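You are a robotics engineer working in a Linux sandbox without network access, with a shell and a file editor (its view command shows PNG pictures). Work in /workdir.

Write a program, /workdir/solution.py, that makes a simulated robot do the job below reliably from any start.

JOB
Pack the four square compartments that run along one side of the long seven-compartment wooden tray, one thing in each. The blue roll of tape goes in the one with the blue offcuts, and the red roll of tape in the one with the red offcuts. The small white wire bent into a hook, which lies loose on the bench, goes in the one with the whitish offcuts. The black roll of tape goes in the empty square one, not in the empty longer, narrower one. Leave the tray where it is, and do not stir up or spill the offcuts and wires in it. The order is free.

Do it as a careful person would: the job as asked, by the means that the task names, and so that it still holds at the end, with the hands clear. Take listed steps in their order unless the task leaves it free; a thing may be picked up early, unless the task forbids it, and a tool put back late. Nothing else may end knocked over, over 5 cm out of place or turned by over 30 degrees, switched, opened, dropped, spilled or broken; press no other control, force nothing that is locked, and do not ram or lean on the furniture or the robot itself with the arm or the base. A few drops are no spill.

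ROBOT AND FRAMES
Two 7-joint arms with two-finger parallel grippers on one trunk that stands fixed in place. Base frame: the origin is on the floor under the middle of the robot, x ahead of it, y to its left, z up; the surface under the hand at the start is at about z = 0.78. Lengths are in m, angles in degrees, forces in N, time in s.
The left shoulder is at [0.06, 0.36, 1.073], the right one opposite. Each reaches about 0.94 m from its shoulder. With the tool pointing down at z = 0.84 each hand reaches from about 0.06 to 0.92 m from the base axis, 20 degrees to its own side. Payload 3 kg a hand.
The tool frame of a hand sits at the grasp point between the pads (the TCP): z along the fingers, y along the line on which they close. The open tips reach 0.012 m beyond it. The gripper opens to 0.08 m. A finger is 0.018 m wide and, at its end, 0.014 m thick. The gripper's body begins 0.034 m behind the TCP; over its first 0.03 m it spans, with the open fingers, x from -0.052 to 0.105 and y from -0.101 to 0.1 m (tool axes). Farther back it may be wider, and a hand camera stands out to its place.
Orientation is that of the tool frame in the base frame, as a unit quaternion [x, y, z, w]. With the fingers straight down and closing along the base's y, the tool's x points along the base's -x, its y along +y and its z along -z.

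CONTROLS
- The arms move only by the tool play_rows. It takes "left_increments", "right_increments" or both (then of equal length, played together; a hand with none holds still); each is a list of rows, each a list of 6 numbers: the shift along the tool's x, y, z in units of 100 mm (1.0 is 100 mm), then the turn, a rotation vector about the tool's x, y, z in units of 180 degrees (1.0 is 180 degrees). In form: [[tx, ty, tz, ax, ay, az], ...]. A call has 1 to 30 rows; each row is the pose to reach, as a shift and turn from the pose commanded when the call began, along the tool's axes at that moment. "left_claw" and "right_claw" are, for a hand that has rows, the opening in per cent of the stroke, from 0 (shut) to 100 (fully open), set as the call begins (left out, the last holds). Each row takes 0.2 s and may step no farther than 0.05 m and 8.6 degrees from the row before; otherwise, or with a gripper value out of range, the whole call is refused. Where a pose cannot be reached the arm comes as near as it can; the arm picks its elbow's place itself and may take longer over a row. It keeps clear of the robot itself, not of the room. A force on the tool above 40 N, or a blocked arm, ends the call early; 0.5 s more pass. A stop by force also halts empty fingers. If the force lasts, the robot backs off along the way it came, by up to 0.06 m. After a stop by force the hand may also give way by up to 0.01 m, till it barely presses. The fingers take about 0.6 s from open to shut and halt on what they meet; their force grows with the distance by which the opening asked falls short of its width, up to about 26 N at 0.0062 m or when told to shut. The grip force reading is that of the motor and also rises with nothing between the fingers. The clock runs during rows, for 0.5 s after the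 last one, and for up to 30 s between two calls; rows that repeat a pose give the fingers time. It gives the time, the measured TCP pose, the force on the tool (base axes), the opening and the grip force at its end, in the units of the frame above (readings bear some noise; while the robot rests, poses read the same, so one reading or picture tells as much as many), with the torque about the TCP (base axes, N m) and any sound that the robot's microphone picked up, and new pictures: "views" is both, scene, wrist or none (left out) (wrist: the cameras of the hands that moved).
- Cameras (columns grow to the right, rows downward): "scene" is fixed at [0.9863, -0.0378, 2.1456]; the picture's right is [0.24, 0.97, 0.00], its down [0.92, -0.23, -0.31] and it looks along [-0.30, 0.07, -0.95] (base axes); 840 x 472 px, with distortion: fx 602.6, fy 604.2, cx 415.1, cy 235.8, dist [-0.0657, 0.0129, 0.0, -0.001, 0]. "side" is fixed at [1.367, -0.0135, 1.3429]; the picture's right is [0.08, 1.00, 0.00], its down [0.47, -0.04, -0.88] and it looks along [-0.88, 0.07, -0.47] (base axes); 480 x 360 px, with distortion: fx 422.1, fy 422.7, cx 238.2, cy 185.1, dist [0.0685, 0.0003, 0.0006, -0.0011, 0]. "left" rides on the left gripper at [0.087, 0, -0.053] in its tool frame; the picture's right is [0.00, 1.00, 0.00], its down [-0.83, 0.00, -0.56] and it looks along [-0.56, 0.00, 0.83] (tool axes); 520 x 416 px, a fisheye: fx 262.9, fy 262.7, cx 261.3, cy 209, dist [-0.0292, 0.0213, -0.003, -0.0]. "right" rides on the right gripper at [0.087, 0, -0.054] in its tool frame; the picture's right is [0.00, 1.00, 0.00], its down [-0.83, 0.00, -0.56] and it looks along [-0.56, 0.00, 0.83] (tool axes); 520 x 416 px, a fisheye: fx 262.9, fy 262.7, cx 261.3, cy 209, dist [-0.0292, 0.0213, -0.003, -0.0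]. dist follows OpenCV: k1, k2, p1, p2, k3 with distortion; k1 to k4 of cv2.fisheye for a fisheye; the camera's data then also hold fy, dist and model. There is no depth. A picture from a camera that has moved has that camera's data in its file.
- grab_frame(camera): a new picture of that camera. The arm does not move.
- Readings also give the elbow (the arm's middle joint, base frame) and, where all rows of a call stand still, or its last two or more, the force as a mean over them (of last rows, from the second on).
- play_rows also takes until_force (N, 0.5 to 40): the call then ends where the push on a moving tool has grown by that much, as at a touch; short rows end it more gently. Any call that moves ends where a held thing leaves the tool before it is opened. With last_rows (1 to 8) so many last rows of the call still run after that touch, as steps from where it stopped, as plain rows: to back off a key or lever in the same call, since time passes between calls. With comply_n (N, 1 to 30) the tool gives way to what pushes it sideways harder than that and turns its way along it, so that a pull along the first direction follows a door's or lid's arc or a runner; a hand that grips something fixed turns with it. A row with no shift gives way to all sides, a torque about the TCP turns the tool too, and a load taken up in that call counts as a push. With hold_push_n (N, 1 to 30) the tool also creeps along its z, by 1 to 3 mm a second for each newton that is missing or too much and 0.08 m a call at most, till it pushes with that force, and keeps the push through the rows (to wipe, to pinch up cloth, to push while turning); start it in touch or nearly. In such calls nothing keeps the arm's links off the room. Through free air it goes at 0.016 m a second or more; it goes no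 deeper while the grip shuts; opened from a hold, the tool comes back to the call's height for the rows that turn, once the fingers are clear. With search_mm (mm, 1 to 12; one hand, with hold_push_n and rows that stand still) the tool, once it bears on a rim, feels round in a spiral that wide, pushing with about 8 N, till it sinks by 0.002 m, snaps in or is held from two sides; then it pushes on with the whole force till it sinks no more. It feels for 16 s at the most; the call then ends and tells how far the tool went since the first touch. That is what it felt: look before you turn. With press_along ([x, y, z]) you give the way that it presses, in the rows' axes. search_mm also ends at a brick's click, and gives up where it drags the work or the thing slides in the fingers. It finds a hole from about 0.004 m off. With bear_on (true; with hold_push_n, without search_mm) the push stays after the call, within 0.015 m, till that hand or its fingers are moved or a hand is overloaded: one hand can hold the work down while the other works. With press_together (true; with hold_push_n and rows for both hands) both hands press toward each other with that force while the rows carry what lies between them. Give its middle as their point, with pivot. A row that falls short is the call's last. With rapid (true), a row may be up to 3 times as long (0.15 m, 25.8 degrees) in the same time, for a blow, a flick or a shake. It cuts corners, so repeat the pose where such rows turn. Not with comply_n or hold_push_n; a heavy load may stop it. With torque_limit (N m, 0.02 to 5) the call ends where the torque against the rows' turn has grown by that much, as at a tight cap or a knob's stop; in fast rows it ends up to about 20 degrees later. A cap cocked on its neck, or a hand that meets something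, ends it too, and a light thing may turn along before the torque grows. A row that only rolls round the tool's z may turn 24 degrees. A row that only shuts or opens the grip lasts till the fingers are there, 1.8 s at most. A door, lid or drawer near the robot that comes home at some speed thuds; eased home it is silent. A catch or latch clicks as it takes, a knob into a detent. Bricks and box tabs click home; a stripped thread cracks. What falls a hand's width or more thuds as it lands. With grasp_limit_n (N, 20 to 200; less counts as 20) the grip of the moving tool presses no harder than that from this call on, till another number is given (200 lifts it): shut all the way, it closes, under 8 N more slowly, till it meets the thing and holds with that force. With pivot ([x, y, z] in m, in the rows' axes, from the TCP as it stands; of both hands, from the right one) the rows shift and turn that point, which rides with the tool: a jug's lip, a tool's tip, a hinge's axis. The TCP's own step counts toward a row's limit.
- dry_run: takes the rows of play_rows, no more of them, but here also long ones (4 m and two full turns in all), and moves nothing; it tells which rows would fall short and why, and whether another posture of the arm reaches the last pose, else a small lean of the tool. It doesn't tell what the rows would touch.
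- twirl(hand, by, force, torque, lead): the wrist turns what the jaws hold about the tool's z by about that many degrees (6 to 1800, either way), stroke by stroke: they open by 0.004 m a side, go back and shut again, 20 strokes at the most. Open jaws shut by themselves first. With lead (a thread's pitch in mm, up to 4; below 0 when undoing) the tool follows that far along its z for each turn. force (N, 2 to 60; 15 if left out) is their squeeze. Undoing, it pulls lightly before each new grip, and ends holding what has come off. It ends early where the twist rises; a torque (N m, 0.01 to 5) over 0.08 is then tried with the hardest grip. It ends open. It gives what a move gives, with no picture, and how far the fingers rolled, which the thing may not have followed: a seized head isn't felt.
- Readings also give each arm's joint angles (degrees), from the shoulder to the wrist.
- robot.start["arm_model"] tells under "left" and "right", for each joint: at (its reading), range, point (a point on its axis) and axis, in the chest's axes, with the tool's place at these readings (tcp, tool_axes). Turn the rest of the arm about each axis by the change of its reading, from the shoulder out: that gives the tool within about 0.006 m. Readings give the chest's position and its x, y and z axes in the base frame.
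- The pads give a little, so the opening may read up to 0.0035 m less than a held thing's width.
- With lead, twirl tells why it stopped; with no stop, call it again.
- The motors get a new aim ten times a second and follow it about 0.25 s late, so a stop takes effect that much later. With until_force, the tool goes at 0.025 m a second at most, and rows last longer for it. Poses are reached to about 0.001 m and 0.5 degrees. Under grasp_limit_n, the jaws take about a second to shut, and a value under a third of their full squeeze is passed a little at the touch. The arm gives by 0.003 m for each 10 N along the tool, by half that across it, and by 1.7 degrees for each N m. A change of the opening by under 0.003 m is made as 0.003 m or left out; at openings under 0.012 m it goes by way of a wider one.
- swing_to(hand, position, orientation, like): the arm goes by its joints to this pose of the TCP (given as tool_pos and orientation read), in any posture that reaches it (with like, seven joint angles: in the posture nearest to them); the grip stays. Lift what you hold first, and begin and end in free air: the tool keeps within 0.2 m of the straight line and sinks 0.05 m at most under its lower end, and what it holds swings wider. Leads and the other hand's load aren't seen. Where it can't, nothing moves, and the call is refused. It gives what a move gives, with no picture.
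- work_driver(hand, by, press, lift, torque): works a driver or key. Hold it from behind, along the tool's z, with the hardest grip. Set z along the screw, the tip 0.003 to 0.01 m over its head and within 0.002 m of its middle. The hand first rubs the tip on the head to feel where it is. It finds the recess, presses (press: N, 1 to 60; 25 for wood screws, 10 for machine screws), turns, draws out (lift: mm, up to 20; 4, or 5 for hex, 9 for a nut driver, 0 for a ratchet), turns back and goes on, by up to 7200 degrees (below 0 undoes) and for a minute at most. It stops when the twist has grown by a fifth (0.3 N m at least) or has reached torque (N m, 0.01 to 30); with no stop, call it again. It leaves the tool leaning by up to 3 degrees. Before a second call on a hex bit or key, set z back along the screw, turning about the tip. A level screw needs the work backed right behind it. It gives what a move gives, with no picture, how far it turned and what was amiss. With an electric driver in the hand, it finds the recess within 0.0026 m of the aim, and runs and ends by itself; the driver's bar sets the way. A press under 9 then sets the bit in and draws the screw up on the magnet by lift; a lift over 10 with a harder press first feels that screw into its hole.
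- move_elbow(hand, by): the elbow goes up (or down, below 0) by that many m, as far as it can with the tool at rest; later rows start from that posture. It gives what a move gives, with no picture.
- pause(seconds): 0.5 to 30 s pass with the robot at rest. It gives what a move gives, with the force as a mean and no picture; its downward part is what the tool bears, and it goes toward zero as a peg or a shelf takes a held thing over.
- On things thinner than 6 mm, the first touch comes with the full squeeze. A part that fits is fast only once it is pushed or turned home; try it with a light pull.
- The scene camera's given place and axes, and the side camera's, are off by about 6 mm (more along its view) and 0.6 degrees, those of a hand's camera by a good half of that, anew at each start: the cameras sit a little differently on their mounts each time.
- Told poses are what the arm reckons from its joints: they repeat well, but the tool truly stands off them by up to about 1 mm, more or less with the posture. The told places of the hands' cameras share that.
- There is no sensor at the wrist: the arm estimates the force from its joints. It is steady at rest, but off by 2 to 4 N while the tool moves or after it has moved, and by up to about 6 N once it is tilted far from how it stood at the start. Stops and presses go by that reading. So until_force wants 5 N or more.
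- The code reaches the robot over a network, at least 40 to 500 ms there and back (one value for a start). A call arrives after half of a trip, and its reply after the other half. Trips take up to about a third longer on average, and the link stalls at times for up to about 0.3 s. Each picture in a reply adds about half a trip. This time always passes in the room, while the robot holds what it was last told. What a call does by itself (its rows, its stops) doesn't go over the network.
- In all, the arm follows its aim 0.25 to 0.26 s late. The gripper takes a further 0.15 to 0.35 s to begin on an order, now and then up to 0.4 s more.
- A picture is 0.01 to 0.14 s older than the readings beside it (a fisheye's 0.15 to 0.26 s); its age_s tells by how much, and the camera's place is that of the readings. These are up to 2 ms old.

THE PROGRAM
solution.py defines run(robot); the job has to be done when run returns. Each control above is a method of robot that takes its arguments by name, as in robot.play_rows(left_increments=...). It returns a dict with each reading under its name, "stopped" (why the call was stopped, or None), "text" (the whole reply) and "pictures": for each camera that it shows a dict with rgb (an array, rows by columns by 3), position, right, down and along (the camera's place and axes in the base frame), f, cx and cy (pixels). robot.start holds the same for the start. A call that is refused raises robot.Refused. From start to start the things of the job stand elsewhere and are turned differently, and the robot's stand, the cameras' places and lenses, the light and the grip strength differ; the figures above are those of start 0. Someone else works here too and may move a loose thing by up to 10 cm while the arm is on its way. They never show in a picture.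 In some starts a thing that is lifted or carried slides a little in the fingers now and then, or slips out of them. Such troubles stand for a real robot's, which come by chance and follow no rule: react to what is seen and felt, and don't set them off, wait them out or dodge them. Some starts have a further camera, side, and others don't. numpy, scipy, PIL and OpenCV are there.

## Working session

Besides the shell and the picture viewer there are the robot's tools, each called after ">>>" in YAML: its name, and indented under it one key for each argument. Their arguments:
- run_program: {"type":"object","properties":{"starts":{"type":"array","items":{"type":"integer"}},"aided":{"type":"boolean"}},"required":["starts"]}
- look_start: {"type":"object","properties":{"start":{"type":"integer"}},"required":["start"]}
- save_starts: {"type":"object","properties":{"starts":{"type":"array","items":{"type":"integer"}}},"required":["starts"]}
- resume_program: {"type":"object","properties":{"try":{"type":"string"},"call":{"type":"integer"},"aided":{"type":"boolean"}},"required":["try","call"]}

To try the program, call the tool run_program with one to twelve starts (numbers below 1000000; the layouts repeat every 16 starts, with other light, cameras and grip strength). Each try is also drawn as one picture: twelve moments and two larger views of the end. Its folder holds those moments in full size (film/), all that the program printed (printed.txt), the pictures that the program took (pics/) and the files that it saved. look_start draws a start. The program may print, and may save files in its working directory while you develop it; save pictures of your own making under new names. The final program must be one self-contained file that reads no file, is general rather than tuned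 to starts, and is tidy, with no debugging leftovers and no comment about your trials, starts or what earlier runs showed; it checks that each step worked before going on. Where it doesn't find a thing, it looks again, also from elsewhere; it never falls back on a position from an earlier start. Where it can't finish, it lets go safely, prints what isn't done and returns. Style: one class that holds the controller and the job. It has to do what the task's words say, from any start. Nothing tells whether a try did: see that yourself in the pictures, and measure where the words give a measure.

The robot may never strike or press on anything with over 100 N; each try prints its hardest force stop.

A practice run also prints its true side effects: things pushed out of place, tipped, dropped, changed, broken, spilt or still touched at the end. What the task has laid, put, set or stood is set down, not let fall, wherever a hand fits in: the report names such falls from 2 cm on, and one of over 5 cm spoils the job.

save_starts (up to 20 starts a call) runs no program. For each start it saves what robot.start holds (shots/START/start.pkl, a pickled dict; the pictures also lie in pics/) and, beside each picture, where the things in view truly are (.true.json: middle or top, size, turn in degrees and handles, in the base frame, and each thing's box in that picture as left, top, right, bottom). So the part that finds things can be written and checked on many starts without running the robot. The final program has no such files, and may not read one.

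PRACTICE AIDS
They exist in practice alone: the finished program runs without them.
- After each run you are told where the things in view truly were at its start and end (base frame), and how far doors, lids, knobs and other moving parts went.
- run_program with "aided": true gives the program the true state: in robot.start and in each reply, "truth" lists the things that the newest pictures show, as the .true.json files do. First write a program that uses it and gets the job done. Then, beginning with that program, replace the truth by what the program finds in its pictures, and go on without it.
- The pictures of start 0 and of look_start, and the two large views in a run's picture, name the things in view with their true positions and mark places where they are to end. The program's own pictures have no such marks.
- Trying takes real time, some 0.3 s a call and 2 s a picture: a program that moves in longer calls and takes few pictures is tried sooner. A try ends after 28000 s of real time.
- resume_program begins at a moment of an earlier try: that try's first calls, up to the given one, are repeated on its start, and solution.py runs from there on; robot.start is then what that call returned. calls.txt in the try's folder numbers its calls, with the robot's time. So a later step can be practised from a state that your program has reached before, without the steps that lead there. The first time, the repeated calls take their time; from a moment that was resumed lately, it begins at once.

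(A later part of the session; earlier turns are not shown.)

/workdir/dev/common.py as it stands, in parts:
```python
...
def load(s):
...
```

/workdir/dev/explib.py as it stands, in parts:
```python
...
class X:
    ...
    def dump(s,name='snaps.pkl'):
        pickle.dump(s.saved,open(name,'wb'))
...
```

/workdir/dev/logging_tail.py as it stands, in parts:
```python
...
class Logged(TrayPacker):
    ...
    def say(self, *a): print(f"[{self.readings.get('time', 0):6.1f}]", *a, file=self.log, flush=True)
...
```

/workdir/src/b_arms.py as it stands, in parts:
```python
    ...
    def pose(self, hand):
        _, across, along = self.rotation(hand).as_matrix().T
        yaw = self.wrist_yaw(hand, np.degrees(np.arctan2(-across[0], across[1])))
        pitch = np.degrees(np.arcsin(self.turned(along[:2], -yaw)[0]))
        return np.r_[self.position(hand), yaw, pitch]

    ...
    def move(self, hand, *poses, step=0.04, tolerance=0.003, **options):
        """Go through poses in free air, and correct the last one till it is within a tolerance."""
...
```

```bash
cd /workdir && cat build.sh && ./build.sh final && wc -l solution.py && sed -n 1,330p solution.py
```

```text
#!/bin/bash
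cd /workdir
if [ "$1" = final ]; then cat src/[a-f]_*.py > solution.py; else cat src/[a-e]_*.py dev/logging_tail.py $2 > solution.py; fi
python3 -c "import ast;ast.parse(open('solution.py').read())" && python3 -m pyflakes solution.py 2>/dev/null; wc -l solution.py
884 solution.py
884 solution.py
"""Pack three rolls of tape and a wire hook into the square compartments of the offcut tray.

A compartment is barely wider than a roll, so a roll is carried from inside: the shut fingertips
enter its bore and spread. The hook is pinched on a straight leg. The bore leaves under 2 mm of
play, so each hand first calibrates its camera on the rim of the tray.

Lengths are in m and angles in degrees. A hand's pose is (x, y, z, yaw, pitch): the yaw is the
heading in which its camera looks, and the pitch swings the fingers from straight down toward it.
"""
from types import SimpleNamespace

import cv2
import numpy as np
from scipy.ndimage import gaussian_filter1d, map_coordinates
from scipy.optimize import least_squares, linear_sum_assignment
from scipy.spatial.transform import Rotation


class TrayPacker:
    """Controller, vision and job. A step that fails raises RuntimeError and is tried anew."""

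    NAMES = {"blue": "blue roll", "red": "red roll", "black": "black roll", "hook": "white hook"}
    SIDE = {"left": 1, "right": -1}
    ROUNDS = 2
    HEADINGS = (0, 0, -90, -45)

    # The hand in its tool frame, as boxes: fingertips, finger roots, body, upper body, front, camera.
    TIP = 0.012
    BODY = 0.034
    STROKE = 0.08
    HAND_BOXES = (((-0.009, 0.009), (-0.022, 0.022), (-0.006, 0.012)),
                  ((-0.011, 0.011), (-0.033, 0.033), (-0.034, -0.006)),
                  ((-0.021, 0.021), (-0.101, 0.101), (-0.052, -0.034)),
                  ((-0.032, 0.032), (-0.103, 0.103), (-0.090, -0.052)),
                  ((-0.052, -0.020), (-0.022, 0.022), (-0.080, -0.044)),
                  ((0.070, 0.105), (-0.022, 0.022), (-0.080, -0.049)))
    MOUNT_SPREAD = np.array([0.003, 0.003, 0.008, 0.007, 0.007, 0.007])
    TOUCH_FORCE = 6

    # The left arm; the right one is its mirror image. Calibration poses count from the tray's rim.
    SHOULDER = (0.06, 0.36)
    REACH = 0.78
    YAW_RANGE = (-190, 60)
    PARKED = (0.42, 0.48, 1.08, 0, 0)
    SURVEY = ((0.50, 0.10, 1.03, 0, 0), (0.50, 0.40, 1.03, 0, 0), (0.72, 0.28, 1.03, -90, 0))
    CALIBRATION = ((-0.17, 0.05, 0.18, 0, 25), (-0.07, 0.0, 0.16, 0, 0), (-0.05, 0.08, 0.11, 0, 0),
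                   (-0.04, 0.05, 0.13, -85, 0), (-0.06, 0.08, 0.15, -170, 0),
                   (-0.02, 0.04, 0.12, -170, -25))

    # The tray, from the middle of its rim; the square compartments lie on its -x side.
    # Walls are (axis across the wall, offset on it, from, to, height over the rim).
    NOMINAL_BENCH = 0.78
    TRAY_HALF = np.array([0.077, 0.158])
    TRAY_HEIGHT = 0.0622
    WALL_WIDTH = 0.005
    WALLS = ((0, -0.0746, -0.150, 0.150, 0.0), (0, 0.0746, -0.150, 0.150, 0.0),
             (0, 0.0044, -0.148, 0.148, -0.0015),
             (1, -0.1560, -0.068, 0.068, 0.0), (1, 0.1560, -0.068, 0.068, 0.0),
             (1, -0.0781, -0.067, -0.003, -0.0007), (1, -0.0030, -0.067, -0.003, -0.0007),
             (1, 0.0746, -0.067, -0.003, -0.0007),
             (1, -0.0501, 0.012, 0.067, -0.0007), (1, 0.0600, 0.012, 0.067, -0.0007))
    SQUARES = np.array([[-0.0351, y] for y in (-0.1171, -0.0405, 0.0358, 0.1153)])
    SQUARE_HALF = np.array([0.037, 0.035])

    # A roll and the top of its cardboard core.
    ROLL_RADIUS = 0.031
    ROLL_HEIGHT = 0.019
    CORE_RADIUS = 0.0187
    CORE_WIDTH = 0.0032
    BORE_DEPTH = 0.010
    BORE_SPREAD = 0.008

    # The hook's middle line; the first and the last point are its bare copper ends.
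    HOOK = np.array([(-18.3, 9.8), (-17.4, 5.7), (-16.4, 2.0), (-15.0, -1.6), (-13.1, -5.0),
                     (-10.4, -7.8), (-6.9, -9.4), (-3.1, -9.8), (0.7, -8.9), (4.0, -7.1),
                     (7.0, -4.6), (9.6, -1.7), (12.0, 1.4), (18.3, 9.8)]) / 1000
    HOOK_OPENING = 0.014
    RAKE_PITCH = 20

    # A load travels low, round the tray, and rises only in front of its compartment.
    CARRY_HEIGHT = 0.03
    STAND_OFF = 0.055

    def __init__(self, robot):
        self.robot = robot
        self.readings = dict(robot.start)
        self.asked = {}
        self.mounts = {}
        self.tray = np.array([0.0, 0.0, self.NOMINAL_BENCH + self.TRAY_HEIGHT, 0.0])
        self.goals = {}
        self.last_seen = {}
        self.lifted = set()
        self.bare_square = None
        self.active = None
        self.load = None

    @property
    def rim(self):
        return self.tray[2]

    @property
    def bench(self):
        return self.tray[2] - self.TRAY_HEIGHT

    @staticmethod
    def turned(points, angle):
        """Points in the plane, turned by an angle."""
        cos, sin = np.cos(np.radians(angle)), np.sin(np.radians(angle))
        return np.asarray(points, float) @ np.array([[cos, sin], [-sin, cos]])

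    def from_tray(self, points):
        return self.turned(points, self.tray[3]) + self.tray[:2]

    def to_tray(self, points):
        return self.turned(np.asarray(points)[..., :2] - self.tray[:2], -self.tray[3])

    def tray_distance(self, points):
        """Horizontal distance from the tray's outline; negative inside it."""
        beyond = np.abs(self.to_tray(points)) - self.TRAY_HALF
        return np.linalg.norm(np.maximum(beyond, 0), axis=-1) + np.minimum(beyond.max(-1), 0)

    # ---------------------------------------------------------------- arms

    def position(self, hand):
        return np.array(self.readings[f"{hand}_tool_pos"], float)

    def rotation(self, hand):
        return Rotation.from_quat(self.readings[f"{hand}_orientation"])

    def gap(self, hand):
        return self.readings[f"{hand}_finger_gap"]

    def pose(self, hand):
        _, across, along = self.rotation(hand).as_matrix().T
        yaw = self.wrist_yaw(hand, np.degrees(np.arctan2(-across[0], across[1])))
        pitch = np.degrees(np.arcsin(self.turned(along[:2], -yaw)[0]))
        return np.r_[self.position(hand), yaw, pitch]

    @staticmethod
    def orientation(pose):
        return Rotation.from_euler("ZY", [pose[3], 180 - pose[4]], degrees=True)

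    @staticmethod
    def at_height(pose, z):
        return np.r_[pose[:2], z, pose[3:]]

    def mirrored(self, hand, pose):
        """A pose of the left hand as it is for this one."""
        return np.array(pose, float) * [1, self.SIDE[hand], 1, self.SIDE[hand], 1]

    def wrist_yaw(self, hand, yaw):
        """The same heading, counted so that it lies nearest to the middle of the wrist's range."""
        middle = self.SIDE[hand] * np.mean(self.YAW_RANGE)
        return (yaw - middle + 180) % 360 - 180 + middle

    def from_shoulder(self, hand, place):
        return place[:2] - np.array(self.SHOULDER) * [1, self.SIDE[hand]]

    def nearest_hand(self, *places):
        """The hand that has to stretch least to reach all of these places."""
        return min(self.SIDE, key=lambda hand: max(np.linalg.norm(self.from_shoulder(hand, place))
                                                   for place in places))

    def clearance(self, pose):
        """How far the hand at a pose stays from the tray, beside it or above it."""
        points = np.vstack([np.stack(np.meshgrid(*[np.linspace(*span, 9) for span in box]), -1)
                            .reshape(-1, 3) for box in self.HAND_BOXES])
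        points = self.orientation(pose).apply(points) + pose[:3]
        return np.maximum(self.tray_distance(points), points[:, 2] - self.rim).min()

    def best_grip(self, hand, poses, yaw):
        """Of these poses the one clear of the tray and nearest to a yaw; None if none will do."""
        rated = [(min(self.clearance(pose), 0.012), pose) for pose in poses
                 if self.YAW_RANGE[0] <= self.SIDE[hand] * pose[3] <= self.YAW_RANGE[1]]
        rated = [(room - 1e-5 * abs(pose[3] - yaw), pose) for room, pose in rated if room > 0.002]
        return max(rated, key=lambda entry: entry[0])[1] if rated else None

    def play(self, hand, rows, opening=None, **options):
        """One call of play_rows. Returns why it stopped early, or None."""
        if opening is not None:
            self.asked[hand] = opening
            options[f"{hand}_claw"] = 100 * opening / self.STROKE
        reply = self.robot.play_rows(**{f"{hand}_increments": rows}, **options)
        self.readings.update(reply)
        return reply["stopped"]

    def grip(self, hand, opening):
        """Ask for an opening and wait for the fingers; a stop by force would halt them."""
        for _ in range(3):
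            if not self.play(hand, [[0.0] * 6] * 2, opening):
                return
        raise RuntimeError("the fingers are blocked")

    def holds(self, hand):
        """Whether something keeps the fingers from the opening that they were asked for."""
        return abs(self.gap(hand) - self.asked[hand]) > 0.0012

    def follow(self, hand, poses, step, hold=0, **options):
        """Go straight from pose to pose. Returns why the hand stopped early, or None."""
        path = [self.pose(hand)]
        for pose in poses:
            change = pose - path[-1]
            count = max(np.linalg.norm(change[:3]) / step, np.linalg.norm(change[3:]) / 7.5)
            path.extend(np.linspace(path[-1], pose, int(count) + 2)[1:])
        path = path[1:] + path[-1:] * hold
        for first in range(0, len(path), 30):
            origin, inverse = self.position(hand), self.rotation(hand).inv()
            rows = [np.r_[inverse.apply(pose[:3] - origin) / 0.1,
                          (inverse * self.orientation(pose)).as_rotvec() / np.pi].tolist()
                    for pose in path[first:first + 30]]
            stopped = self.play(hand, rows, **options)
            if stopped:
                return stopped
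        return None

    def move(self, hand, *poses, step=0.04, tolerance=0.003, **options):
        """Go through poses in free air, and correct the last one till it is within a tolerance."""
        for _ in range(3):
            stopped = self.follow(hand, poses, step, **options)
            if stopped:
                raise RuntimeError(stopped)
            poses = poses[-1:]
            miss = np.linalg.norm(self.position(hand) - poses[0][:3])
            if miss < tolerance:
                return
        if miss > 0.003:
            raise RuntimeError(f"the {hand} hand does not reach its aim")

    def feel(self, hand, pose, step=0.002):
        """Go slowly toward a pose and stop at a touch. Returns the height reached."""
        self.follow(hand, [pose], step, until_force=self.TOUCH_FORCE)
        return self.position(hand)[2]

    def travel(self, hand, pose, **options):
        """Take the empty hand to a pose by a way well above the tray, the other hand aside."""
        if hand != self.active:
            self.active = hand
            self.park("left" if hand == "right" else "right")
        self.move(hand, *self.way_above(hand, pose), pose, **options)

    def way_above(self, hand, pose):
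        return [self.at_height(end, max(end[2], self.rim + 0.06)) for end in (self.pose(hand), pose)]

    def park(self, hand):
        pose = self.mirrored(hand, self.PARKED)
        if np.linalg.norm(self.position(hand) - pose[:3]) > 0.01:
            self.move(hand, *self.way_above(hand, pose))

    def look_from(self, hand, pose, opening=0.0):
        """A picture of the hand's camera, at rest at this pose or as near to it as it reaches."""
        arm = self.from_shoulder(hand, pose)
        pose = np.r_[pose[:2] - arm * max(0, 1 - self.REACH / np.linalg.norm(arm)), pose[2:]]
        self.travel(hand, pose, hold=2, opening=opening)
        return self.look(hand)

    # ---------------------------------------------------------------- cameras

    def make_view(self, camera, picture):
        """A picture with its camera's data and, for a hand camera, the state of that hand."""
        view = SimpleNamespace(
            camera=camera, rgb=np.asarray(picture["rgb"], np.float32),
            position=np.array(picture["position"], float),
            axes=np.array([picture["right"], picture["down"], picture["along"]], float),
            focal=np.array([picture["f"], picture.get("fy", picture["f"])]),
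            middle=np.array([picture["cx"], picture["cy"]]),
            dist=np.r_[picture.get("dist", ()), np.zeros(5)],
            fisheye=picture.get("model") == "fisheye", tool=None)
        if camera in self.SIDE:
            view.tool = (self.position(camera), self.rotation(camera), self.gap(camera))
        return view

    def look(self, camera):
        return self.make_view(camera, self.robot.grab_frame(camera=camera)["pictures"][camera])

    def camera_pose(self, view, mount=None):
        """The camera's place and axes, corrected by the shift and turn of its mount."""
        if mount is None:
            mount = self.mounts.get(view.camera, np.zeros(6))
        turn = Rotation.from_rotvec(mount[3:]).as_matrix()
        return view.position + mount[:3] @ view.axes, turn.T @ view.axes

    def project(self, view, points, mount=None):
        position, axes = self.camera_pose(view, mount)
        x, y, z = np.moveaxis((points - position) @ axes.T, -1, 0)
        k = view.dist
        if view.fisheye:
            radius = np.hypot(x, y) + 1e-9
            angle = np.arctan2(radius, z)
            scale = angle * np.polyval([k[3], k[2], k[1], k[0], 1], np.minimum(angle, 1.5) ** 2)
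            u, v = x * scale / radius, y * scale / radius
        else:
            x, y = np.clip([x, y] / np.maximum(z, 1e-3), -1.5, 1.5)
            square = x * x + y * y
            scale = np.polyval([k[4], k[1], k[0], 1], square)
            u = x * scale + 2 * k[2] * x * y + k[3] * (square + 2 * x * x)
            v = y * scale + 2 * k[3] * x * y + k[2] * (square + 2 * y * y)
        return np.stack([u, v], -1) * view.focal + view.middle

    def in_sight(self, view, points, pixels):
        """Which points lie in the picture and are not hidden by the camera's own hand."""
        height, width = view.rgb.shape[:2]
        seen = ((pixels > 2) & (pixels < [width - 3, height - 3])).all(-1)
        if view.tool is None:
            return seen
        seen &= np.linalg.norm(pixels - view.middle, axis=-1) < 0.52 * width
        position, rotation, gap = view.tool
        eye = (self.camera_pose(view)[0] - position) @ rotation.as_matrix()
        rays = (points - position) @ rotation.as_matrix() - eye
        for plane in (0.011, 0.0, -0.011):
            share = (plane - eye[0]) / np.minimum(rays[..., 0], -1e-9)
            y = np.abs(eye[1] + share * rays[..., 1]) - gap / 2
            z = eye[2] + share * rays[..., 2]
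            thickness = np.interp(z, [-0.026, -0.006], [0.028, 0.016])
            finger = (y > -0.002) & (y < thickness) & (z < self.TIP + 0.001)
            seen &= (share > 1) | ~(finger | (z < -0.022))
        return seen

    def top_down(self, view, middle, half, z, pitch):
        """The picture as it falls on the level plane z: colours, where they count, and places."""
        axes = [c + np.arange(-h, h + pitch / 2, pitch) for c, h in zip(middle[:2], half)]
        points = np.stack(np.broadcast_arrays(axes[0][:, None], axes[1][None], z), -1)
        pixels = self.project(view, points).astype(np.float32)
        image = cv2.remap(view.rgb, pixels[..., 0], pixels[..., 1], cv2.INTER_LINEAR)
        return image, self.in_sight(view, points, pixels), points[..., :2]

    def colours(self, view, points):
        """The colours at points in space, and which of them are in sight."""
        pixels = self.project(view, points)
        rows_columns = np.moveaxis(pixels[..., ::-1], -1, 0)
        channels = [map_coordinates(view.rgb[..., c], rows_columns, order=1) for c in range(3)]
```

```bash
cd /workdir && sed -n 330,620p solution.py
```

```text
        channels = [map_coordinates(view.rgb[..., c], rows_columns, order=1) for c in range(3)]
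        return np.stack(channels, -1), self.in_sight(view, points, pixels)

    @staticmethod
    def shifted(image, offset):
        """The image as sampled at an offset of (rows, columns)."""
        matrix = np.array([[1.0, 0.0, -offset[1]], [0.0, 1.0, -offset[0]]])
        return cv2.warpAffine(image, matrix, image.shape[::-1], borderMode=cv2.BORDER_REPLICATE)

    def ridge(self, level, offset):
        """How much brighter each pixel is than both its neighbours at plus and minus offset."""
        return level - np.maximum(self.shifted(level, offset), self.shifted(level, -offset))

    @staticmethod
    def peaks(score, least, radius):
        """Indices of the local maxima that reach a least score, the best first."""
        tops = (score >= least) & (score == cv2.dilate(score, np.ones((2 * radius + 1,) * 2)))
        return sorted(zip(*np.nonzero(tops)), key=lambda index: -score[index])

    def trace_strip(self, view, points, across, width, reach, mount):
        """Find a bright level strip within reach of each of its expected middle points.

        Returns the pixels found, the strip's normals in the picture and which finds count.
        """
        pitch = 0.00025
        steps = np.arange(-reach - width, reach + width, pitch)
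        along = np.cross(across, [0, 0, 1])
        patch = (points[:, None, None] + steps[:, None, None] * across[:, None, None]
                 + np.linspace(-0.4, 0.4, 5)[:, None] * width * along[:, None, None])
        pixels = self.project(view, patch, mount)
        brightness = view.rgb[..., 1:].mean(-1)
        profile = map_coordinates(brightness, [pixels[..., 1], pixels[..., 0]], order=1).mean(-1)
        slope = gaussian_filter1d(profile, 2, order=1) / (profile.mean(1, keepdims=True) + 10)
        span = round(width / pitch)
        score = np.sqrt(slope[:, :-span].clip(0)) + np.sqrt((-slope[:, span:]).clip(0))
        best = score.argmax(1).clip(1, score.shape[1] - 2)
        before, top, after = (score[np.arange(len(points)), best + i] for i in (-1, 0, 1))
        fraction = np.clip(0.5 * (before - after) / (before - 2 * top + after - 1e-9), -1, 1)
        offset = steps[best] + (span / 2 + fraction) * pitch
        middles = points + offset[:, None] * across
        found = self.project(view, middles, mount)
        tangent = self.project(view, middles + 1e-4 * along, mount) - found
        normal = self.turned(tangent / np.linalg.norm(tangent, axis=1, keepdims=True), 90)
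        good = (top > 0.2) & (np.abs(offset) < reach) & self.in_sight(view, middles, found)
        return found, normal, good

    def fit_strips(self, views, model, guess, spread, width, reaches):
        """Fit the values of a model of bright strips to pictures, in ever narrower searches.

        model(values) gives the strips' middle points, their cross directions and the camera's
        mount (or None). Returns the values and, per view, the share of points in sight that agree.
        """
        def misses(values, traces):
            points, _, mount = model(values)
            return [((self.project(view, points, mount) - found) * normal).sum(1)[good]
                    for view, (found, normal, good) in zip(views, traces)]

        def cost(change, traces, scale):
            miss = np.concatenate(misses(guess + change * spread, traces)) / scale
            return np.r_[3 * scale * np.sign(miss) * np.sqrt(np.log1p(miss ** 2)), change]

        change = np.zeros(len(guess))
        for reach in reaches:
            points, across, mount = model(guess + change * spread)
            traces = [self.trace_strip(v, points, across, width, reach, mount) for v in views]
            change = least_squares(cost, change, args=(traces, reach / 0.003), max_nfev=20).x
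        values = guess + change * spread
        seen = [self.in_sight(view, points, self.project(view, points, mount)).sum() for view in views]
        return values, [np.sum(np.abs(miss) < 0.8) / max(count, len(points) / 2)
                        for miss, count in zip(misses(values, traces), seen)]

    # ---------------------------------------------------------------- finding the tray

    def spot_tray(self, view):
        """The best match of the rim's pattern in a picture: its score and the tray's pose."""
        pitch, half, middle = 0.0025, 0.5, np.array([0.65, 0.0])
        image, seen, _ = self.top_down(view, middle, (half, half), self.rim, pitch)
        level = np.log(image[..., 1:].mean(-1) + 15)
        centre, margin = round(half / pitch), round(self.TRAY_HALF[1] / pitch) + 2
        size = len(level) - 2 * margin
        length = sum(wall[3] - wall[2] for wall in self.WALLS) / pitch
        best = (0.0, self.tray)
        for yaw in range(-90, 90, 3):
            matrix = cv2.getRotationMatrix2D((centre, centre), -yaw, 1)
            upright, valid = (cv2.warpAffine(a, matrix, level.shape) for a in (level, np.float32(seen)))
            sums = []
            for axis, offset in enumerate(np.eye(2) * 2.4):
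                ridge = (self.ridge(upright, offset) / 0.25).clip(0, 1) * (valid > 0.99)
                ridge = cv2.blur(ridge, (7, 1) if axis == 0 else (1, 7)) ** 2
                ridge = cv2.dilate(ridge, np.ones((4, 1) if axis == 0 else (1, 4)))
                sums.append(np.cumsum(ridge if axis == 0 else ridge.T, axis=1))
            for flip in (1, -1):
                score = np.zeros((size, size), np.float32)
                for axis, *span, _ in self.WALLS:
                    at, a, b = (margin + round(flip * value / pitch) for value in span)
                    rows = sums[axis][at:at + size]
                    wall = np.abs(rows[:, b:b + size] - rows[:, a:a + size])
                    score += wall if axis == 0 else wall.T
                score = cv2.blur(score, (3, 3)) / length
                index = np.unravel_index(score.argmax(), score.shape)
                if score[index] > best[0]:
                    place = middle + self.turned((np.array(index) + margin - centre) * pitch, yaw)
                    best = (score[index], np.r_[place, self.rim, yaw + 90 * (1 - flip)])
        return best

    def rim_model(self, values):
        """Points on the middle of the walls' tops for a tray pose, optionally with a mount."""
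        points, across = [], []
        for axis, offset, start, end, height in self.WALLS:
            for along in np.linspace(start, end, int((end - start) / 0.007) + 1):
                points.append((along, offset, height) if axis else (offset, along, height))
                across.append((axis == 0, axis == 1, 0))
        turn = Rotation.from_euler("z", values[3], degrees=True)
        mount = values[4:] if len(values) > 4 else None
        return turn.apply(points) + values[:3], turn.apply(np.array(across, float)), mount

    def fit_tray(self, view, guess):
        pose, (share,) = self.fit_strips([view], self.rim_model, guess, np.array([0.01, 0.01, 0.0002, 2]),
                                         self.WALL_WIDTH, (0.008, 0.004, 0.002))
        return np.r_[pose[:2], self.rim, pose[3]], share

    def track_tray(self, view):
        """Bring the tray's pose up to date from a calibrated hand camera; False if not seen."""
        pose, share = self.fit_tray(view, self.tray)
        if share < 0.75:
            elsewhere, other_share = self.fit_tray(view, self.spot_tray(view)[1])
            if other_share > max(share + 0.1, 0.75):
                pose, share = elsewhere, other_share
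        if share > 0.55:
            self.tray = pose
        return share > 0.55

    def floor_colours(self, view, square):
        """Colours on the floor of a square compartment, as far as it shows, over the rim's."""
        grid = np.stack(np.meshgrid(*[np.linspace(-0.03, 0.03, 31)] * 2), -1).reshape(-1, 2)
        floor = self.bench + 0.010
        points = np.c_[self.from_tray(square + grid), np.full(len(grid), floor)]
        eye = self.camera_pose(view)[0]
        at_rim = points + (eye - points) * (self.rim - floor) / (eye[2] - floor)
        colours, seen = self.colours(view, points)
        seen &= (np.abs(self.to_tray(at_rim) - square) < self.SQUARE_HALF - 0.002).all(1)
        rim, rim_seen = self.colours(view, self.rim_model(self.tray)[0])
        return (colours[seen] + 3) / np.median(rim[rim_seen], axis=0)

    def read_compartments(self, views):
        """Match each thing to a square compartment by the colour of the offcuts in it."""
        shares = []
        for square in self.SQUARES:
            red, green, blue = np.vstack([self.floor_colours(view, square) for view in views]).T
            if len(red) < 300:
                raise RuntimeError("a compartment's floor is out of sight")
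            shares.append([np.mean(blue > 2 * red), np.mean((red > 1.8 * green) & (blue > green)),
                           np.mean((np.abs(np.log(blue / red)) < 0.25) & (green > 0.15))])
        shares = np.array(shares)
        fits = np.c_[shares[:, :2], -shares.sum(1), shares[:, 2]]
        squares, things = linear_sum_assignment(fits, maximize=True)
        if any(fits[s, t] < 0.03 for s, t in zip(squares, things) if t != 2):
            raise RuntimeError("the offcuts' colours are unclear")
        self.goals = {list(self.NAMES)[t]: self.SQUARES[s] for s, t in zip(squares, things)}

    # ---------------------------------------------------------------- finding the things

    def circle(self, count):
        angles = np.linspace(0, 2 * np.pi, count, endpoint=False)
        return np.c_[np.cos(angles), np.sin(angles), np.zeros(count)]

    def roll_colour(self, view, top):
        """The colour of the roll whose top face has this middle; None if it is no tape's."""
        face, seen = self.colours(view, top + 0.0255 * self.circle(24))
        if seen.sum() < 6:
            return None
        red, green, blue = np.log(np.median(face[seen], axis=0) + 5)
        if blue - green > 0.22:
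            return "blue"
        if red - green > 0.45 and blue - green > -0.4:
            return "red"
        return "black" if red - green < 0.25 and blue - green > -0.25 else None

    def spot_rolls(self, view, middle, half, top):
        """Rolls whose top lies near the height top, by their core: (score, colour, place)."""
        pitch = 0.0015
        image, seen, places = self.top_down(view, middle, half, top, pitch)
        level = cv2.GaussianBlur(np.log(image[..., 1] + 10), (0, 0), 0.6)
        score = np.zeros_like(level)
        rays = self.circle(20)[:, :2] / pitch
        for ray in rays:
            bore, core, face = (self.shifted(level, ray * r) for r in (0.0125, self.CORE_RADIUS, 0.025))
            valid = self.shifted(np.float32(seen), ray * 0.025) > 0.99
            score += np.tanh((core - np.maximum(bore, face)) / 0.25).clip(-0.5) * valid / len(rays)
        found = []
        for index in self.peaks(score, 0.4, 12):
            place = np.r_[places[index], top]
            found.append((score[index], self.roll_colour(view, place), place))
        return found

    def fit_roll(self, views, guess):
        """The middle of a roll's top face, and the least share of its core that agrees in a view."""
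        def model(values):
            rays = Rotation.from_rotvec([*values[3:], 0], degrees=True).apply(self.circle(48))
            return values[:3] + self.CORE_RADIUS * rays, rays, None

        values, shares = self.fit_strips(views, model, np.r_[guess, 0, 0], np.array([0.01, 0.01, 0.005, 1, 1]),
                                         self.CORE_WIDTH, (0.005, 0.003, 0.0015))
        return values[:3], min(shares)

    def hook_line(self, pose):
        """The hook's middle line for a pose (x, y, angle, side up as 1 or -1)."""
        return self.turned(self.HOOK * [pose[3], 1], pose[2]) + pose[:2]

    def spot_hooks(self, view, middle, half):
        """Matches of the hook's shape on the open bench: (score, pose), the best first."""
        pitch, height = 0.001, self.bench + 0.002
        image, seen, places = self.top_down(view, middle, half, height, pitch)
        eye = self.camera_pose(view)[0]
        for share in np.linspace(0, (self.rim - height) / (eye[2] - height), 4):
            seen &= self.tray_distance(places + share * (eye[:2] - places)) > 0.002
        level = cv2.GaussianBlur(np.log(image[..., 2] + 25), (0, 0), 0.8)
        ridges = [(self.ridge(level, self.turned([0, 4.0], angle)) / 0.35).clip(0, 1) * seen
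                  for angle in range(0, 180, 15)]
        clutter = cv2.blur(np.max(ridges, axis=0), (55, 55))
        margin = 40
        ridges = [np.pad(cv2.GaussianBlur(ridge, (0, 0), 0.7), margin) for ridge in ridges]
        best, poses = np.zeros_like(level), np.zeros(level.shape + (2,), np.float32)
        for side in (1, -1):
            for angle in range(0, 360, 10):
                line = self.hook_line((0, 0, angle, side))[1:-1] / pitch
                tangents = np.gradient(line, axis=0)
                beyond = [line[0] - 3 * tangents[0], line[-1] + 3 * tangents[-1]]
                weights = [1 / len(line)] * len(line) + [-0.2, -0.2]
                score = np.zeros_like(level)
                for point, tangent, weight in zip([*line, *beyond], [*tangents, *tangents[[0, -1]]], weights):
                    ridge = ridges[round(np.degrees(np.arctan2(tangent[1], tangent[0])) / 15) % 12]
                    row, column = np.round(point).astype(int) + margin
                    score += weight * ridge[row:row + len(level), column:column + level.shape[1]]
                poses[score > best] = angle, side
                best = np.maximum(best, score)
        best -= 2 * (clutter - 0.1).clip(0)
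        return [(best[index], np.r_[places[index], poses[index]]) for index in self.peaks(best, 0.35, 20)]

    def fit_hook(self, view, pose):
        """A rough pose of the hook made exact, and the share of the wire that agrees."""
        def model(values):
            line = self.hook_line(np.r_[values, pose[3]])[1:-1]
            across = self.turned(np.gradient(line, axis=0), 90)
            across /= np.linalg.norm(across, axis=1, keepdims=True)
            level = np.zeros(len(line))
            return np.c_[line, level + self.bench + 0.002], np.c_[across, level], None

        values, (share,) = self.fit_strips([view], model, pose[:3], np.array([0.002, 0.002, 6.0]),
                                           0.0033, (0.003, 0.002))
        return np.r_[values, pose[3]], share


    def added_white(self, before, after, place):
        """The area on a compartment's floor that has turned whiter between two views, in mm2."""
        levels = []
        for view in (before, after):
            image = self.top_down(view, place, self.SQUARE_HALF - 0.003, self.bench + 0.01, 0.0005)[0]
            level = np.log(cv2.GaussianBlur(image[..., 2], (0, 0), 1.2) + 15)
            levels.append(level - np.median(level))
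        return np.sum(levels[1] - cv2.dilate(levels[0], np.ones((3, 3))) > 0.25) / 4

    # ---------------------------------------------------------------- getting to know the bench

    def start_views(self):
        pictures = self.robot.start["pictures"]
        return [self.make_view(camera, picture) for camera, picture in pictures.items()]

    def survey(self):
        """New pictures of the whole bench, from one place after another."""
        for hand in self.SIDE:
            self.park(hand)
        yield self.look("scene")
        for pose in self.SURVEY:
            for hand in self.SIDE:
                yield self.look_from(hand, self.mirrored(hand, pose))

    def sightings(self, name, view, middle=(0.6, 0.0), half=(0.35, 0.65)):
        """Where a picture shows the thing on the open bench: (score, place), the best first."""
        if name == "hook":
            found = [entry for entry in self.spot_hooks(view, middle, half) if entry[0] > 0.65]
        else:
            rolls = self.spot_rolls(view, middle, half, self.bench + self.ROLL_HEIGHT)
            found = [(score, top) for score, colour, top in rolls if colour == name and score > 0.55]
        return [(score, place) for score, place in found if self.tray_distance(place) > 0]

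    def get_bearings(self, views):
        """Find the tray, note where the things lie and read which compartment is whose."""
        score, self.tray = max(map(self.spot_tray, views), key=lambda match: match[0])
        if score < 0.45:
            raise RuntimeError("the tray is not in sight")
```

```bash
cd /workdir && sed -n 620,900p solution.py
```

```text
            raise RuntimeError("the tray is not in sight")
        for name in self.NAMES:
            found = [entry for view in views for entry in self.sightings(name, view)]
            if found:
                self.last_seen[name] = max(found, key=lambda entry: entry[0])[1][:2]
        self.read_compartments(self.calibrate(self.nearest_hand(self.last_seen.get("blue", self.tray))))

    def calibrate(self, hand):
        """Fit the tray's pose and the camera's mount to views of the rim. Returns the views."""
        views = [self.look_from(hand, self.mirrored(hand, pose) + np.r_[self.tray[:3], 0, 0], self.STROKE)
                 for pose in self.CALIBRATION]
        _, tray = max(map(self.spot_tray, views[1:3]), key=lambda match: match[0])
        values, shares = self.fit_strips(
            views, self.rim_model, np.r_[tray, np.zeros(6)], np.r_[0.02, 0.02, 0.003, 3, self.MOUNT_SPREAD],
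            self.WALL_WIDTH, (0.014, 0.008, 0.004, 0.002))
        if min(shares) < 0.7:
            self.tray = tray
            raise RuntimeError(f"the {hand} camera's views of the tray do not agree")
        self.tray, self.mounts[hand] = values[:4], values[4:]
        return views

    def candidates(self, name):
        """Places where the thing may lie: where it was last seen, then what a survey shows."""
        if name in self.last_seen:
            yield self.last_seen[name]
        for view in self.survey():
            for _, place in self.sightings(name, view)[:2]:
                yield place[:2]

    def find(self, name, heading):
        """Bring a hand above the thing. Returns the hand and the thing's place as it sees it."""
        for place in self.candidates(name):
            hand = self.nearest_hand(place, self.from_tray(self.goals[name]))
            if hand not in self.mounts:
                self.calibrate(hand)
            view = self.look_from(hand, np.r_[place, self.bench + 0.17, self.SIDE[hand] * heading, 0])
            self.track_tray(view)
            for score, found in self.sightings(name, view, place, (0.16, 0.16)):
                if score > 0.7:
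                    self.last_seen[name] = found[:2]
                    return hand, found
        raise RuntimeError("it is nowhere in sight")

    # ---------------------------------------------------------------- picking up

    def take_up(self, hand, name):
        """Grip the thing at which the fingers stand, and lift it off the bench."""
        self.load = SimpleNamespace(name=name, origin=self.pose(hand))
        self.grip(hand, 0.0 if name == "hook" else self.BORE_SPREAD)
        if not self.holds(hand):
            raise RuntimeError("the fingers missed it")
        self.lifted.add(name)
        self.carry(hand, self.load.origin + [0, 0, self.CARRY_HEIGHT, 0, 0], step=0.01)

    def pick_roll(self, hand, name, top):
        """Set the shut fingertips into the roll's bore and spread them."""
        depth = self.TIP - self.BORE_DEPTH
        yaws = self.SIDE[hand] * np.arange(self.YAW_RANGE[0] + 10, self.YAW_RANGE[1], 15)
        grip = self.best_grip(hand, [np.r_[top[:2], top[2] + depth, yaw, 0] for yaw in yaws], self.pose(hand)[3])
        if grip is None:
            raise RuntimeError("the tray leaves no room for the hand")
        views, middle = [], top
        for height in (0.10, 0.046):
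            self.move(hand, np.r_[middle[:2], top[2] + height, grip[3:]], hold=2)
            views.append(self.look(hand))
            middle, share = self.fit_roll(views, middle)
            if share < 0.7:
                raise RuntimeError("it is not lying where it was just seen")
        grip[:2] = middle[:2]
        self.move(hand, self.at_height(grip, top[2] + self.TIP + 0.005), step=0.015, tolerance=0.0005)
        if self.feel(hand, grip) > grip[2] + 0.002:
            raise RuntimeError("the fingertips did not enter its bore")
        self.take_up(hand, name)

    def leg_grips(self, hand, hook):
        """The poses in which the open fingers stand on the bench astride a straight leg."""
        line = self.hook_line(hook)
        for end, inner in ((1, 3), (12, 10)):
            along = (line[inner] - line[end]) / np.linalg.norm(line[inner] - line[end])
            for turn in (0, 180):
                yaw = self.wrist_yaw(hand, np.degrees(np.arctan2(along[1], along[0])) + turn)
                yield np.r_[line[end] + 0.005 * along, self.bench + self.TIP, yaw, 0]

    def measure_hook(self, hand, pose):
        """The hook's exact pose, seen from close above a pose of the hand."""
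        view = self.look_from(hand, self.at_height(pose, self.rim + 0.06), self.HOOK_OPENING)
        for _, rough in self.sightings("hook", view, pose, (0.12, 0.12)):
            hook, share = self.fit_hook(view, rough)
            if share > 0.7:
                self.last_seen["hook"] = hook[:2]
                return hook
        raise RuntimeError("it is not lying where it was just seen")

    def rake_hook(self, hand, hook):
        """Draw the hook away from the tray with the shut fingertips, the hand leaning back."""
        line = self.hook_line(hook)
        middle = line.mean(0)
        away = middle - self.from_tray(self.to_tray(middle).clip(-self.TRAY_HALF, self.TRAY_HALF))
        distance = np.linalg.norm(away)
        away /= distance
        yaw = self.wrist_yaw(hand, np.degrees(np.arctan2(-away[1], -away[0])))
        behind = ((line - middle) @ away).min() - 0.011
        poses = [np.r_[middle + offset * away, self.bench + self.TIP + 0.002, yaw, self.RAKE_PITCH]
                 for offset in np.arange(behind, 0.02, 0.001)]
        start = next((pose for pose in poses if self.clearance(pose) > 0.002), None)
        if start is None:
            raise RuntimeError("the tray leaves no room for the hand")
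        self.travel(hand, self.at_height(start, self.bench + 0.04), opening=0.0, tolerance=0.001)
        self.feel(hand, self.at_height(start, start[2] + 0.006), step=0.005)
        height = self.feel(hand, self.at_height(start, start[2] - 0.004), step=0.001)
        end = np.r_[middle + (0.095 - distance) * away, height + 0.0005, start[3:]]
        self.feel(hand, end, step=0.005)
        self.move(hand, self.pose(hand) + np.r_[-0.012 * away, 0.01, 0, 0], step=0.01)
        self.last_seen["hook"] = end[:2] + 0.015 * away

    def pick_hook(self, hand, hook):
        """Pinch a straight leg of the hook, after raking it clear of the tray if need be."""
        for looks in range(5):
            pose = self.pose(hand)
            grip = self.best_grip(hand, self.leg_grips(hand, hook), pose[3])
            if grip is None:
                self.rake_hook(hand, hook)
                hook = self.measure_hook(hand, np.r_[self.last_seen["hook"], pose[2:]])
            elif not looks or np.linalg.norm(grip[:2] - pose[:2]) > 0.003 or abs(grip[3] - pose[3]) > 8:
                hook = self.measure_hook(hand, grip)
            else:
                break
        else:
            raise RuntimeError("no steady place to pinch it was found")
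        self.move(hand, self.at_height(grip, self.rim - self.BODY + 0.008), step=0.02, tolerance=0.001)
        self.feel(hand, self.at_height(grip, grip[2] + 0.005), step=0.005)
        if self.feel(hand, self.at_height(grip, grip[2] - 0.005), step=0.001) > grip[2] + 0.002:
            raise RuntimeError("the fingers did not get down to the bench")
        self.take_up(hand, "hook")

    # ---------------------------------------------------------------- carrying and setting down

    def carry(self, hand, *poses, step=0.025, **options):
        """Move with the load and check that it is still there."""
        self.move(hand, *poses, step=step, **options)
        if not self.holds(hand):
            raise RuntimeError("it slipped from the fingers")

    def way_round(self, start, goal):
        """Places that lead round the tray to the front of a compartment."""
        x, y = self.to_tray(start)
        front, side = self.TRAY_HALF + self.STAND_OFF
        way = []
        if x > 0 or (x > -front and abs(y) > self.TRAY_HALF[1]):
            way = [(x, np.copysign(max(abs(y), side), y)), (-front, np.copysign(side, y))]
        return self.from_tray(way + [(-front, goal[1])])

    def bring(self, hand):
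        """Carry the load to just above its compartment. The hook lies along the diagonal."""
        name, origin = self.load.name, self.load.origin
        turn = -45 if name == "hook" else 0
        way = self.way_round(origin, self.goals[name])
        yaws = [origin[3]] * (len(way) - 1) + [self.tray[3] + turn]
        low, high = origin[2] + self.CARRY_HEIGHT, origin[2] + self.TRAY_HEIGHT + 0.015
        self.carry(hand, *[np.r_[place, low, yaw, 0] for place, yaw in zip(way, yaws)])
        self.carry(hand, self.at_height(self.pose(hand), high))
        for _ in range(2):
            above = np.r_[self.from_tray(self.goals[name]), high, self.tray[3] + turn, 0]
            self.carry(hand, above, hold=2)
            if not self.track_tray(self.look(hand)):
                raise RuntimeError("the tray is not in sight")
            if np.linalg.norm(self.from_tray(self.goals[name]) - above[:2]) < 0.003:
                break
        above[:2] = self.from_tray(self.goals[name])
        if np.linalg.norm(self.position(hand) - above[:3]) > 0.001:
            self.carry(hand, above)
        return above

    def set_down(self, hand, lowest):
        """Lower the load toward a pose till it rests, let go and draw the fingers out."""
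        name = self.load.name
        for _ in range(4):
            self.feel(hand, self.at_height(lowest, min(lowest[2] + 0.018, self.position(hand)[2])), step=0.005)
            height = self.feel(hand, lowest, step=0.001)
            if not self.holds(hand):
                raise RuntimeError("it slipped from the fingers")
            if height > lowest[2] + 0.025:
                raise RuntimeError("it met something on the way down")
            self.grip(hand, self.HOOK_OPENING - 0.001 if name == "hook" else 0.0)
            self.move(hand, self.at_height(lowest, height + 0.022), step=0.008)
            self.grip(hand, 0.0 if name == "hook" else self.HOOK_OPENING - 0.001)
            if not self.holds(hand):
                self.load = None
                return
        raise RuntimeError("it clings to the fingers")

    def put_back(self, hand):
        """After a failed step: set down what is still held where it came from."""
        if self.holds(hand):
            origin, pose = self.load.origin, self.pose(hand)
            high = origin[2] + self.TRAY_HEIGHT + 0.015
            self.carry(hand, self.at_height(pose, high), self.at_height(origin, high))
            self.set_down(hand, origin)
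        else:
            self.last_seen[self.load.name] = self.position(hand)[:2]

    # ---------------------------------------------------------------- the job

    def inspect(self, name):
        """A picture of the thing's compartment from above."""
        goal = self.from_tray(self.goals[name])
        hand = self.nearest_hand(goal)
        if hand not in self.mounts:
            self.calibrate(hand)
        view = self.look_from(hand, np.r_[goal + [0.02, 0], self.rim + 0.11, 0, 0])
        self.track_tray(view)
        return view

    def is_packed(self, name):
        """Whether the thing is seen lying in its compartment."""
        view = self.inspect(name)
        goal = self.from_tray(self.goals[name])
        if name == "hook":
            return self.added_white(self.bare_square, view, goal) > 60
        return any(colour == name
                   for top in self.bench + np.arange(0.022, 0.046, 0.004)
                   for _, colour, _ in self.spot_rolls(view, goal, (0.04, 0.04), top))

    def pack(self, name, heading):
        """Find the thing, take it to its compartment and see that it lies there."""
        if name == "hook" and self.bare_square is None:
            self.bare_square = self.inspect(name)
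        if name in self.lifted and self.is_packed(name):
            return
        hand, place = self.find(name, heading)
        if name == "hook":
            self.pick_hook(hand, place)
        else:
            self.pick_roll(hand, name, place)
        self.set_down(hand, self.at_height(self.bring(hand), self.rim - self.BODY + 0.003))
        if not self.is_packed(name):
            raise RuntimeError("it is not seen in its compartment")

    def succeeds(self, what, step, *arguments):
        """Run a step. If it fails, say why and let go of what the hand holds."""
        try:
            step(*arguments)
            return True
        except (RuntimeError, self.robot.Refused) as error:
            print(f"{what}: {error}")
        if self.load and step != self.put_back:
            self.succeeds("putting it back", self.put_back, self.active)
            self.load = None
        return False

    def run(self):
        left = list(self.NAMES)
        if not self.succeeds("tray", self.get_bearings, self.start_views()):
            self.succeeds("survey", lambda: any(
                self.succeeds("tray", self.get_bearings, [view]) for view in self.survey()))
        for _ in range(self.ROUNDS if self.goals else 0):
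            left = [name for name in left if not any(
                self.succeeds(self.NAMES[name], self.pack, name, heading) for heading in self.HEADINGS)]
        for hand in self.SIDE:
            self.succeeds("parking", self.park, hand)
        print("Not done: " + ", ".join(self.NAMES[name] for name in left) if left else "All four are packed.")


def run(robot):
    TrayPacker(robot).run()
```

```bash
cd /workdir && cat dev/logging_tail.py && cat dev/x_stir.py && ls runs | tail -30 && awk 'length>110' solution.py | wc -l && awk 'length>100' solution.py | wc -l
```

```text
import pickle, time, traceback
np.set_printoptions(precision=4, suppress=True, linewidth=170)
class Logged(TrayPacker):
    saved = None
    def say(self, *a): print(f"[{self.readings.get('time', 0):6.1f}]", *a, file=self.log, flush=True)
    def look(self, camera):
        v = super().look(camera)
        who = [f.name for f in traceback.extract_stack()[-5:-1]]
        self.saved.append(dict(view=dict(vars(v), rgb=v.rgb.astype(np.uint8)), who=who, tray=self.tray.copy(), mounts=dict(self.mounts), t=self.readings.get('time')))
        return v
    def play(self, hand, rows, opening=None, **o):
        s = super().play(hand, rows, opening, **o)
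        who = [f.name for f in traceback.extract_stack()[-6:-1] if f.name not in ('follow', 'succeeds', 'run', 'pack')]
        if s or 'until_force' in o or 'grip' in who or self.load or VERBOSE:
            self.say('/'.join(who[-2:]), hand[0], self.pose(hand), 'gap', self.gap(hand), 'F', self.readings[hand + '_contact_force'], (s or '')[:75])
        return s
    def fit_strips(self, views, model, guess, *a):
        v, sh = super().fit_strips(views, model, guess, *a)
        self.say('  fit', traceback.extract_stack()[-2].name, len(self.saved) - 1, v, np.round(sh, 2))
        return v, sh
    def sightings(self, name, view, *a):
        f = super().sightings(name, view, *a)
        if a or self.goals: self.say('  sight', name, view.camera, [(round(float(s), 2), p.round(3).tolist()) for s, p in f[:3]])
        return f
    def added_white(self, *a):
        r = super().added_white(*a); self.say('  added white', r); return r
    def succeeds(self, what, *a):
        r = super().succeeds(what, *a)
        if not r: self.say('!!! FAILED', what)
        return r
    def pack(self, name, attempt):
        self.say('=== pack', name, attempt)
        super().pack(name, attempt)
VERBOSE = False
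def run(robot):
    p = Logged(robot); p.saved = []; p.log = open('log.txt', 'w')
    try:
        p.run()
    finally:
        pickle.dump(p.saved, open('views.pkl', 'wb'))

def run(robot):
    p = Logged(robot); p.saved = []; p.log = open('log.txt', 'w')
    p.get_bearings(p.start_views())
    def collect(name):
        T = {}; g = p.from_tray(p.goals[name]); h = p.nearest_hand(g)
        for dx, dy, z in ((0.07, 0, 0.90), (0.05, 0.025, 0.89), (0.05, -0.025, 0.89), (0.09, 0.0, 0.885)):
            p.travel(h, np.r_[g + [dx, dy], z, 0, 0], hold=2, opening=0.0)
            for t in robot.grab_frame(camera=h)['truth']:
                if 'centre' in t and 'size' in t and np.abs(np.array(t['centre'][:2]) - g).max() < 0.04: T[(t['name'], tuple(t['centre']))] = t
        return list(T.values())
    out = {}
    for name in ('blue', 'red', 'hook'):
        a = collect(name)
        for k in range(3):
            if p.succeeds(name, p.pack, name, 0): break
        out[name] = (a, collect(name))
    pickle.dump(out, open('stir.pkl', 'wb'))
002_start0
003_start0
004_start0
005_start0
006_start0
008_start0
010_start64
010_start69
011_start67
011_start70
011_start76
011_start78
011_start79
011_start85
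012_start81
012_start82
012_start84
012_start87
012_start88
012_start89
012_start90
012_start91
012_start93
012_start96
013_start81
013_start93
3
23
```

```bash
cd /workdir && cat > dev/x_fault.py <<'EOF'

class Faulty(Logged):
    """Blank start pictures; each thing is let slip once."""
    def start_views(self):
        vs = super().start_views()
        for v in vs: v.rgb = v.rgb * 0 + 100
        return vs
    def get_bearings(self, views):
        super().get_bearings(views)
        self.last_seen.pop('red', None); self.last_seen.pop('hook', None)
    def slip(self, hand):
        name = self.load.name
        self.done.add(name)
        self.say('>>> slip', name, self.pose(hand))
        still = {hand + '_increments': [[0.0] * 6] * 3}
        self.robot.play_rows(**still, **{hand + '_claw': 16 if name == 'hook' else 0})
        self.robot.play_rows(**still, **{hand + '_claw': 100 * self.asked[hand] / self.STROKE})
    def carry(self, hand, *poses, **k):
        name = self.load.name
        n = self.count[name] = self.count.get(name, 0) + 1
        if name not in self.done and n == self.when.get(name):
            if n == 2:
                self.move(hand, (self.pose(hand) + poses[0]) / 2, step=0.025)
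            self.slip(hand)
        super().carry(hand, *poses, **k)
    def feel(self, hand, pose, step=0.002):
        if self.load and self.load.name not in self.done and self.when.get(self.load.name) == 'down' and step == 0.001:
            self.slip(hand)
        return super().feel(hand, pose, step)
def run(robot):
    p = Faulty(robot); p.saved = []; p.log = open('log.txt', 'w'); p.done = set(); p.count = {}
    k = int(abs(robot.start['left_tool_pos'][0] + robot.start['right_tool_pos'][1]) * 1e4) % 3
    p.when = [dict(blue=2, red=3, black='down', hook=3), dict(blue=3, red='down', black=2, hook=2), dict(blue='down', red=2, black=3, hook='down')][k]
    p.say(p.when)
    try:
        p.run()
    finally:
        pickle.dump(p.saved, open('views.pkl', 'wb'))
EOF
./build.sh dev dev/x_fault.py
```

```text
960 solution.py
```

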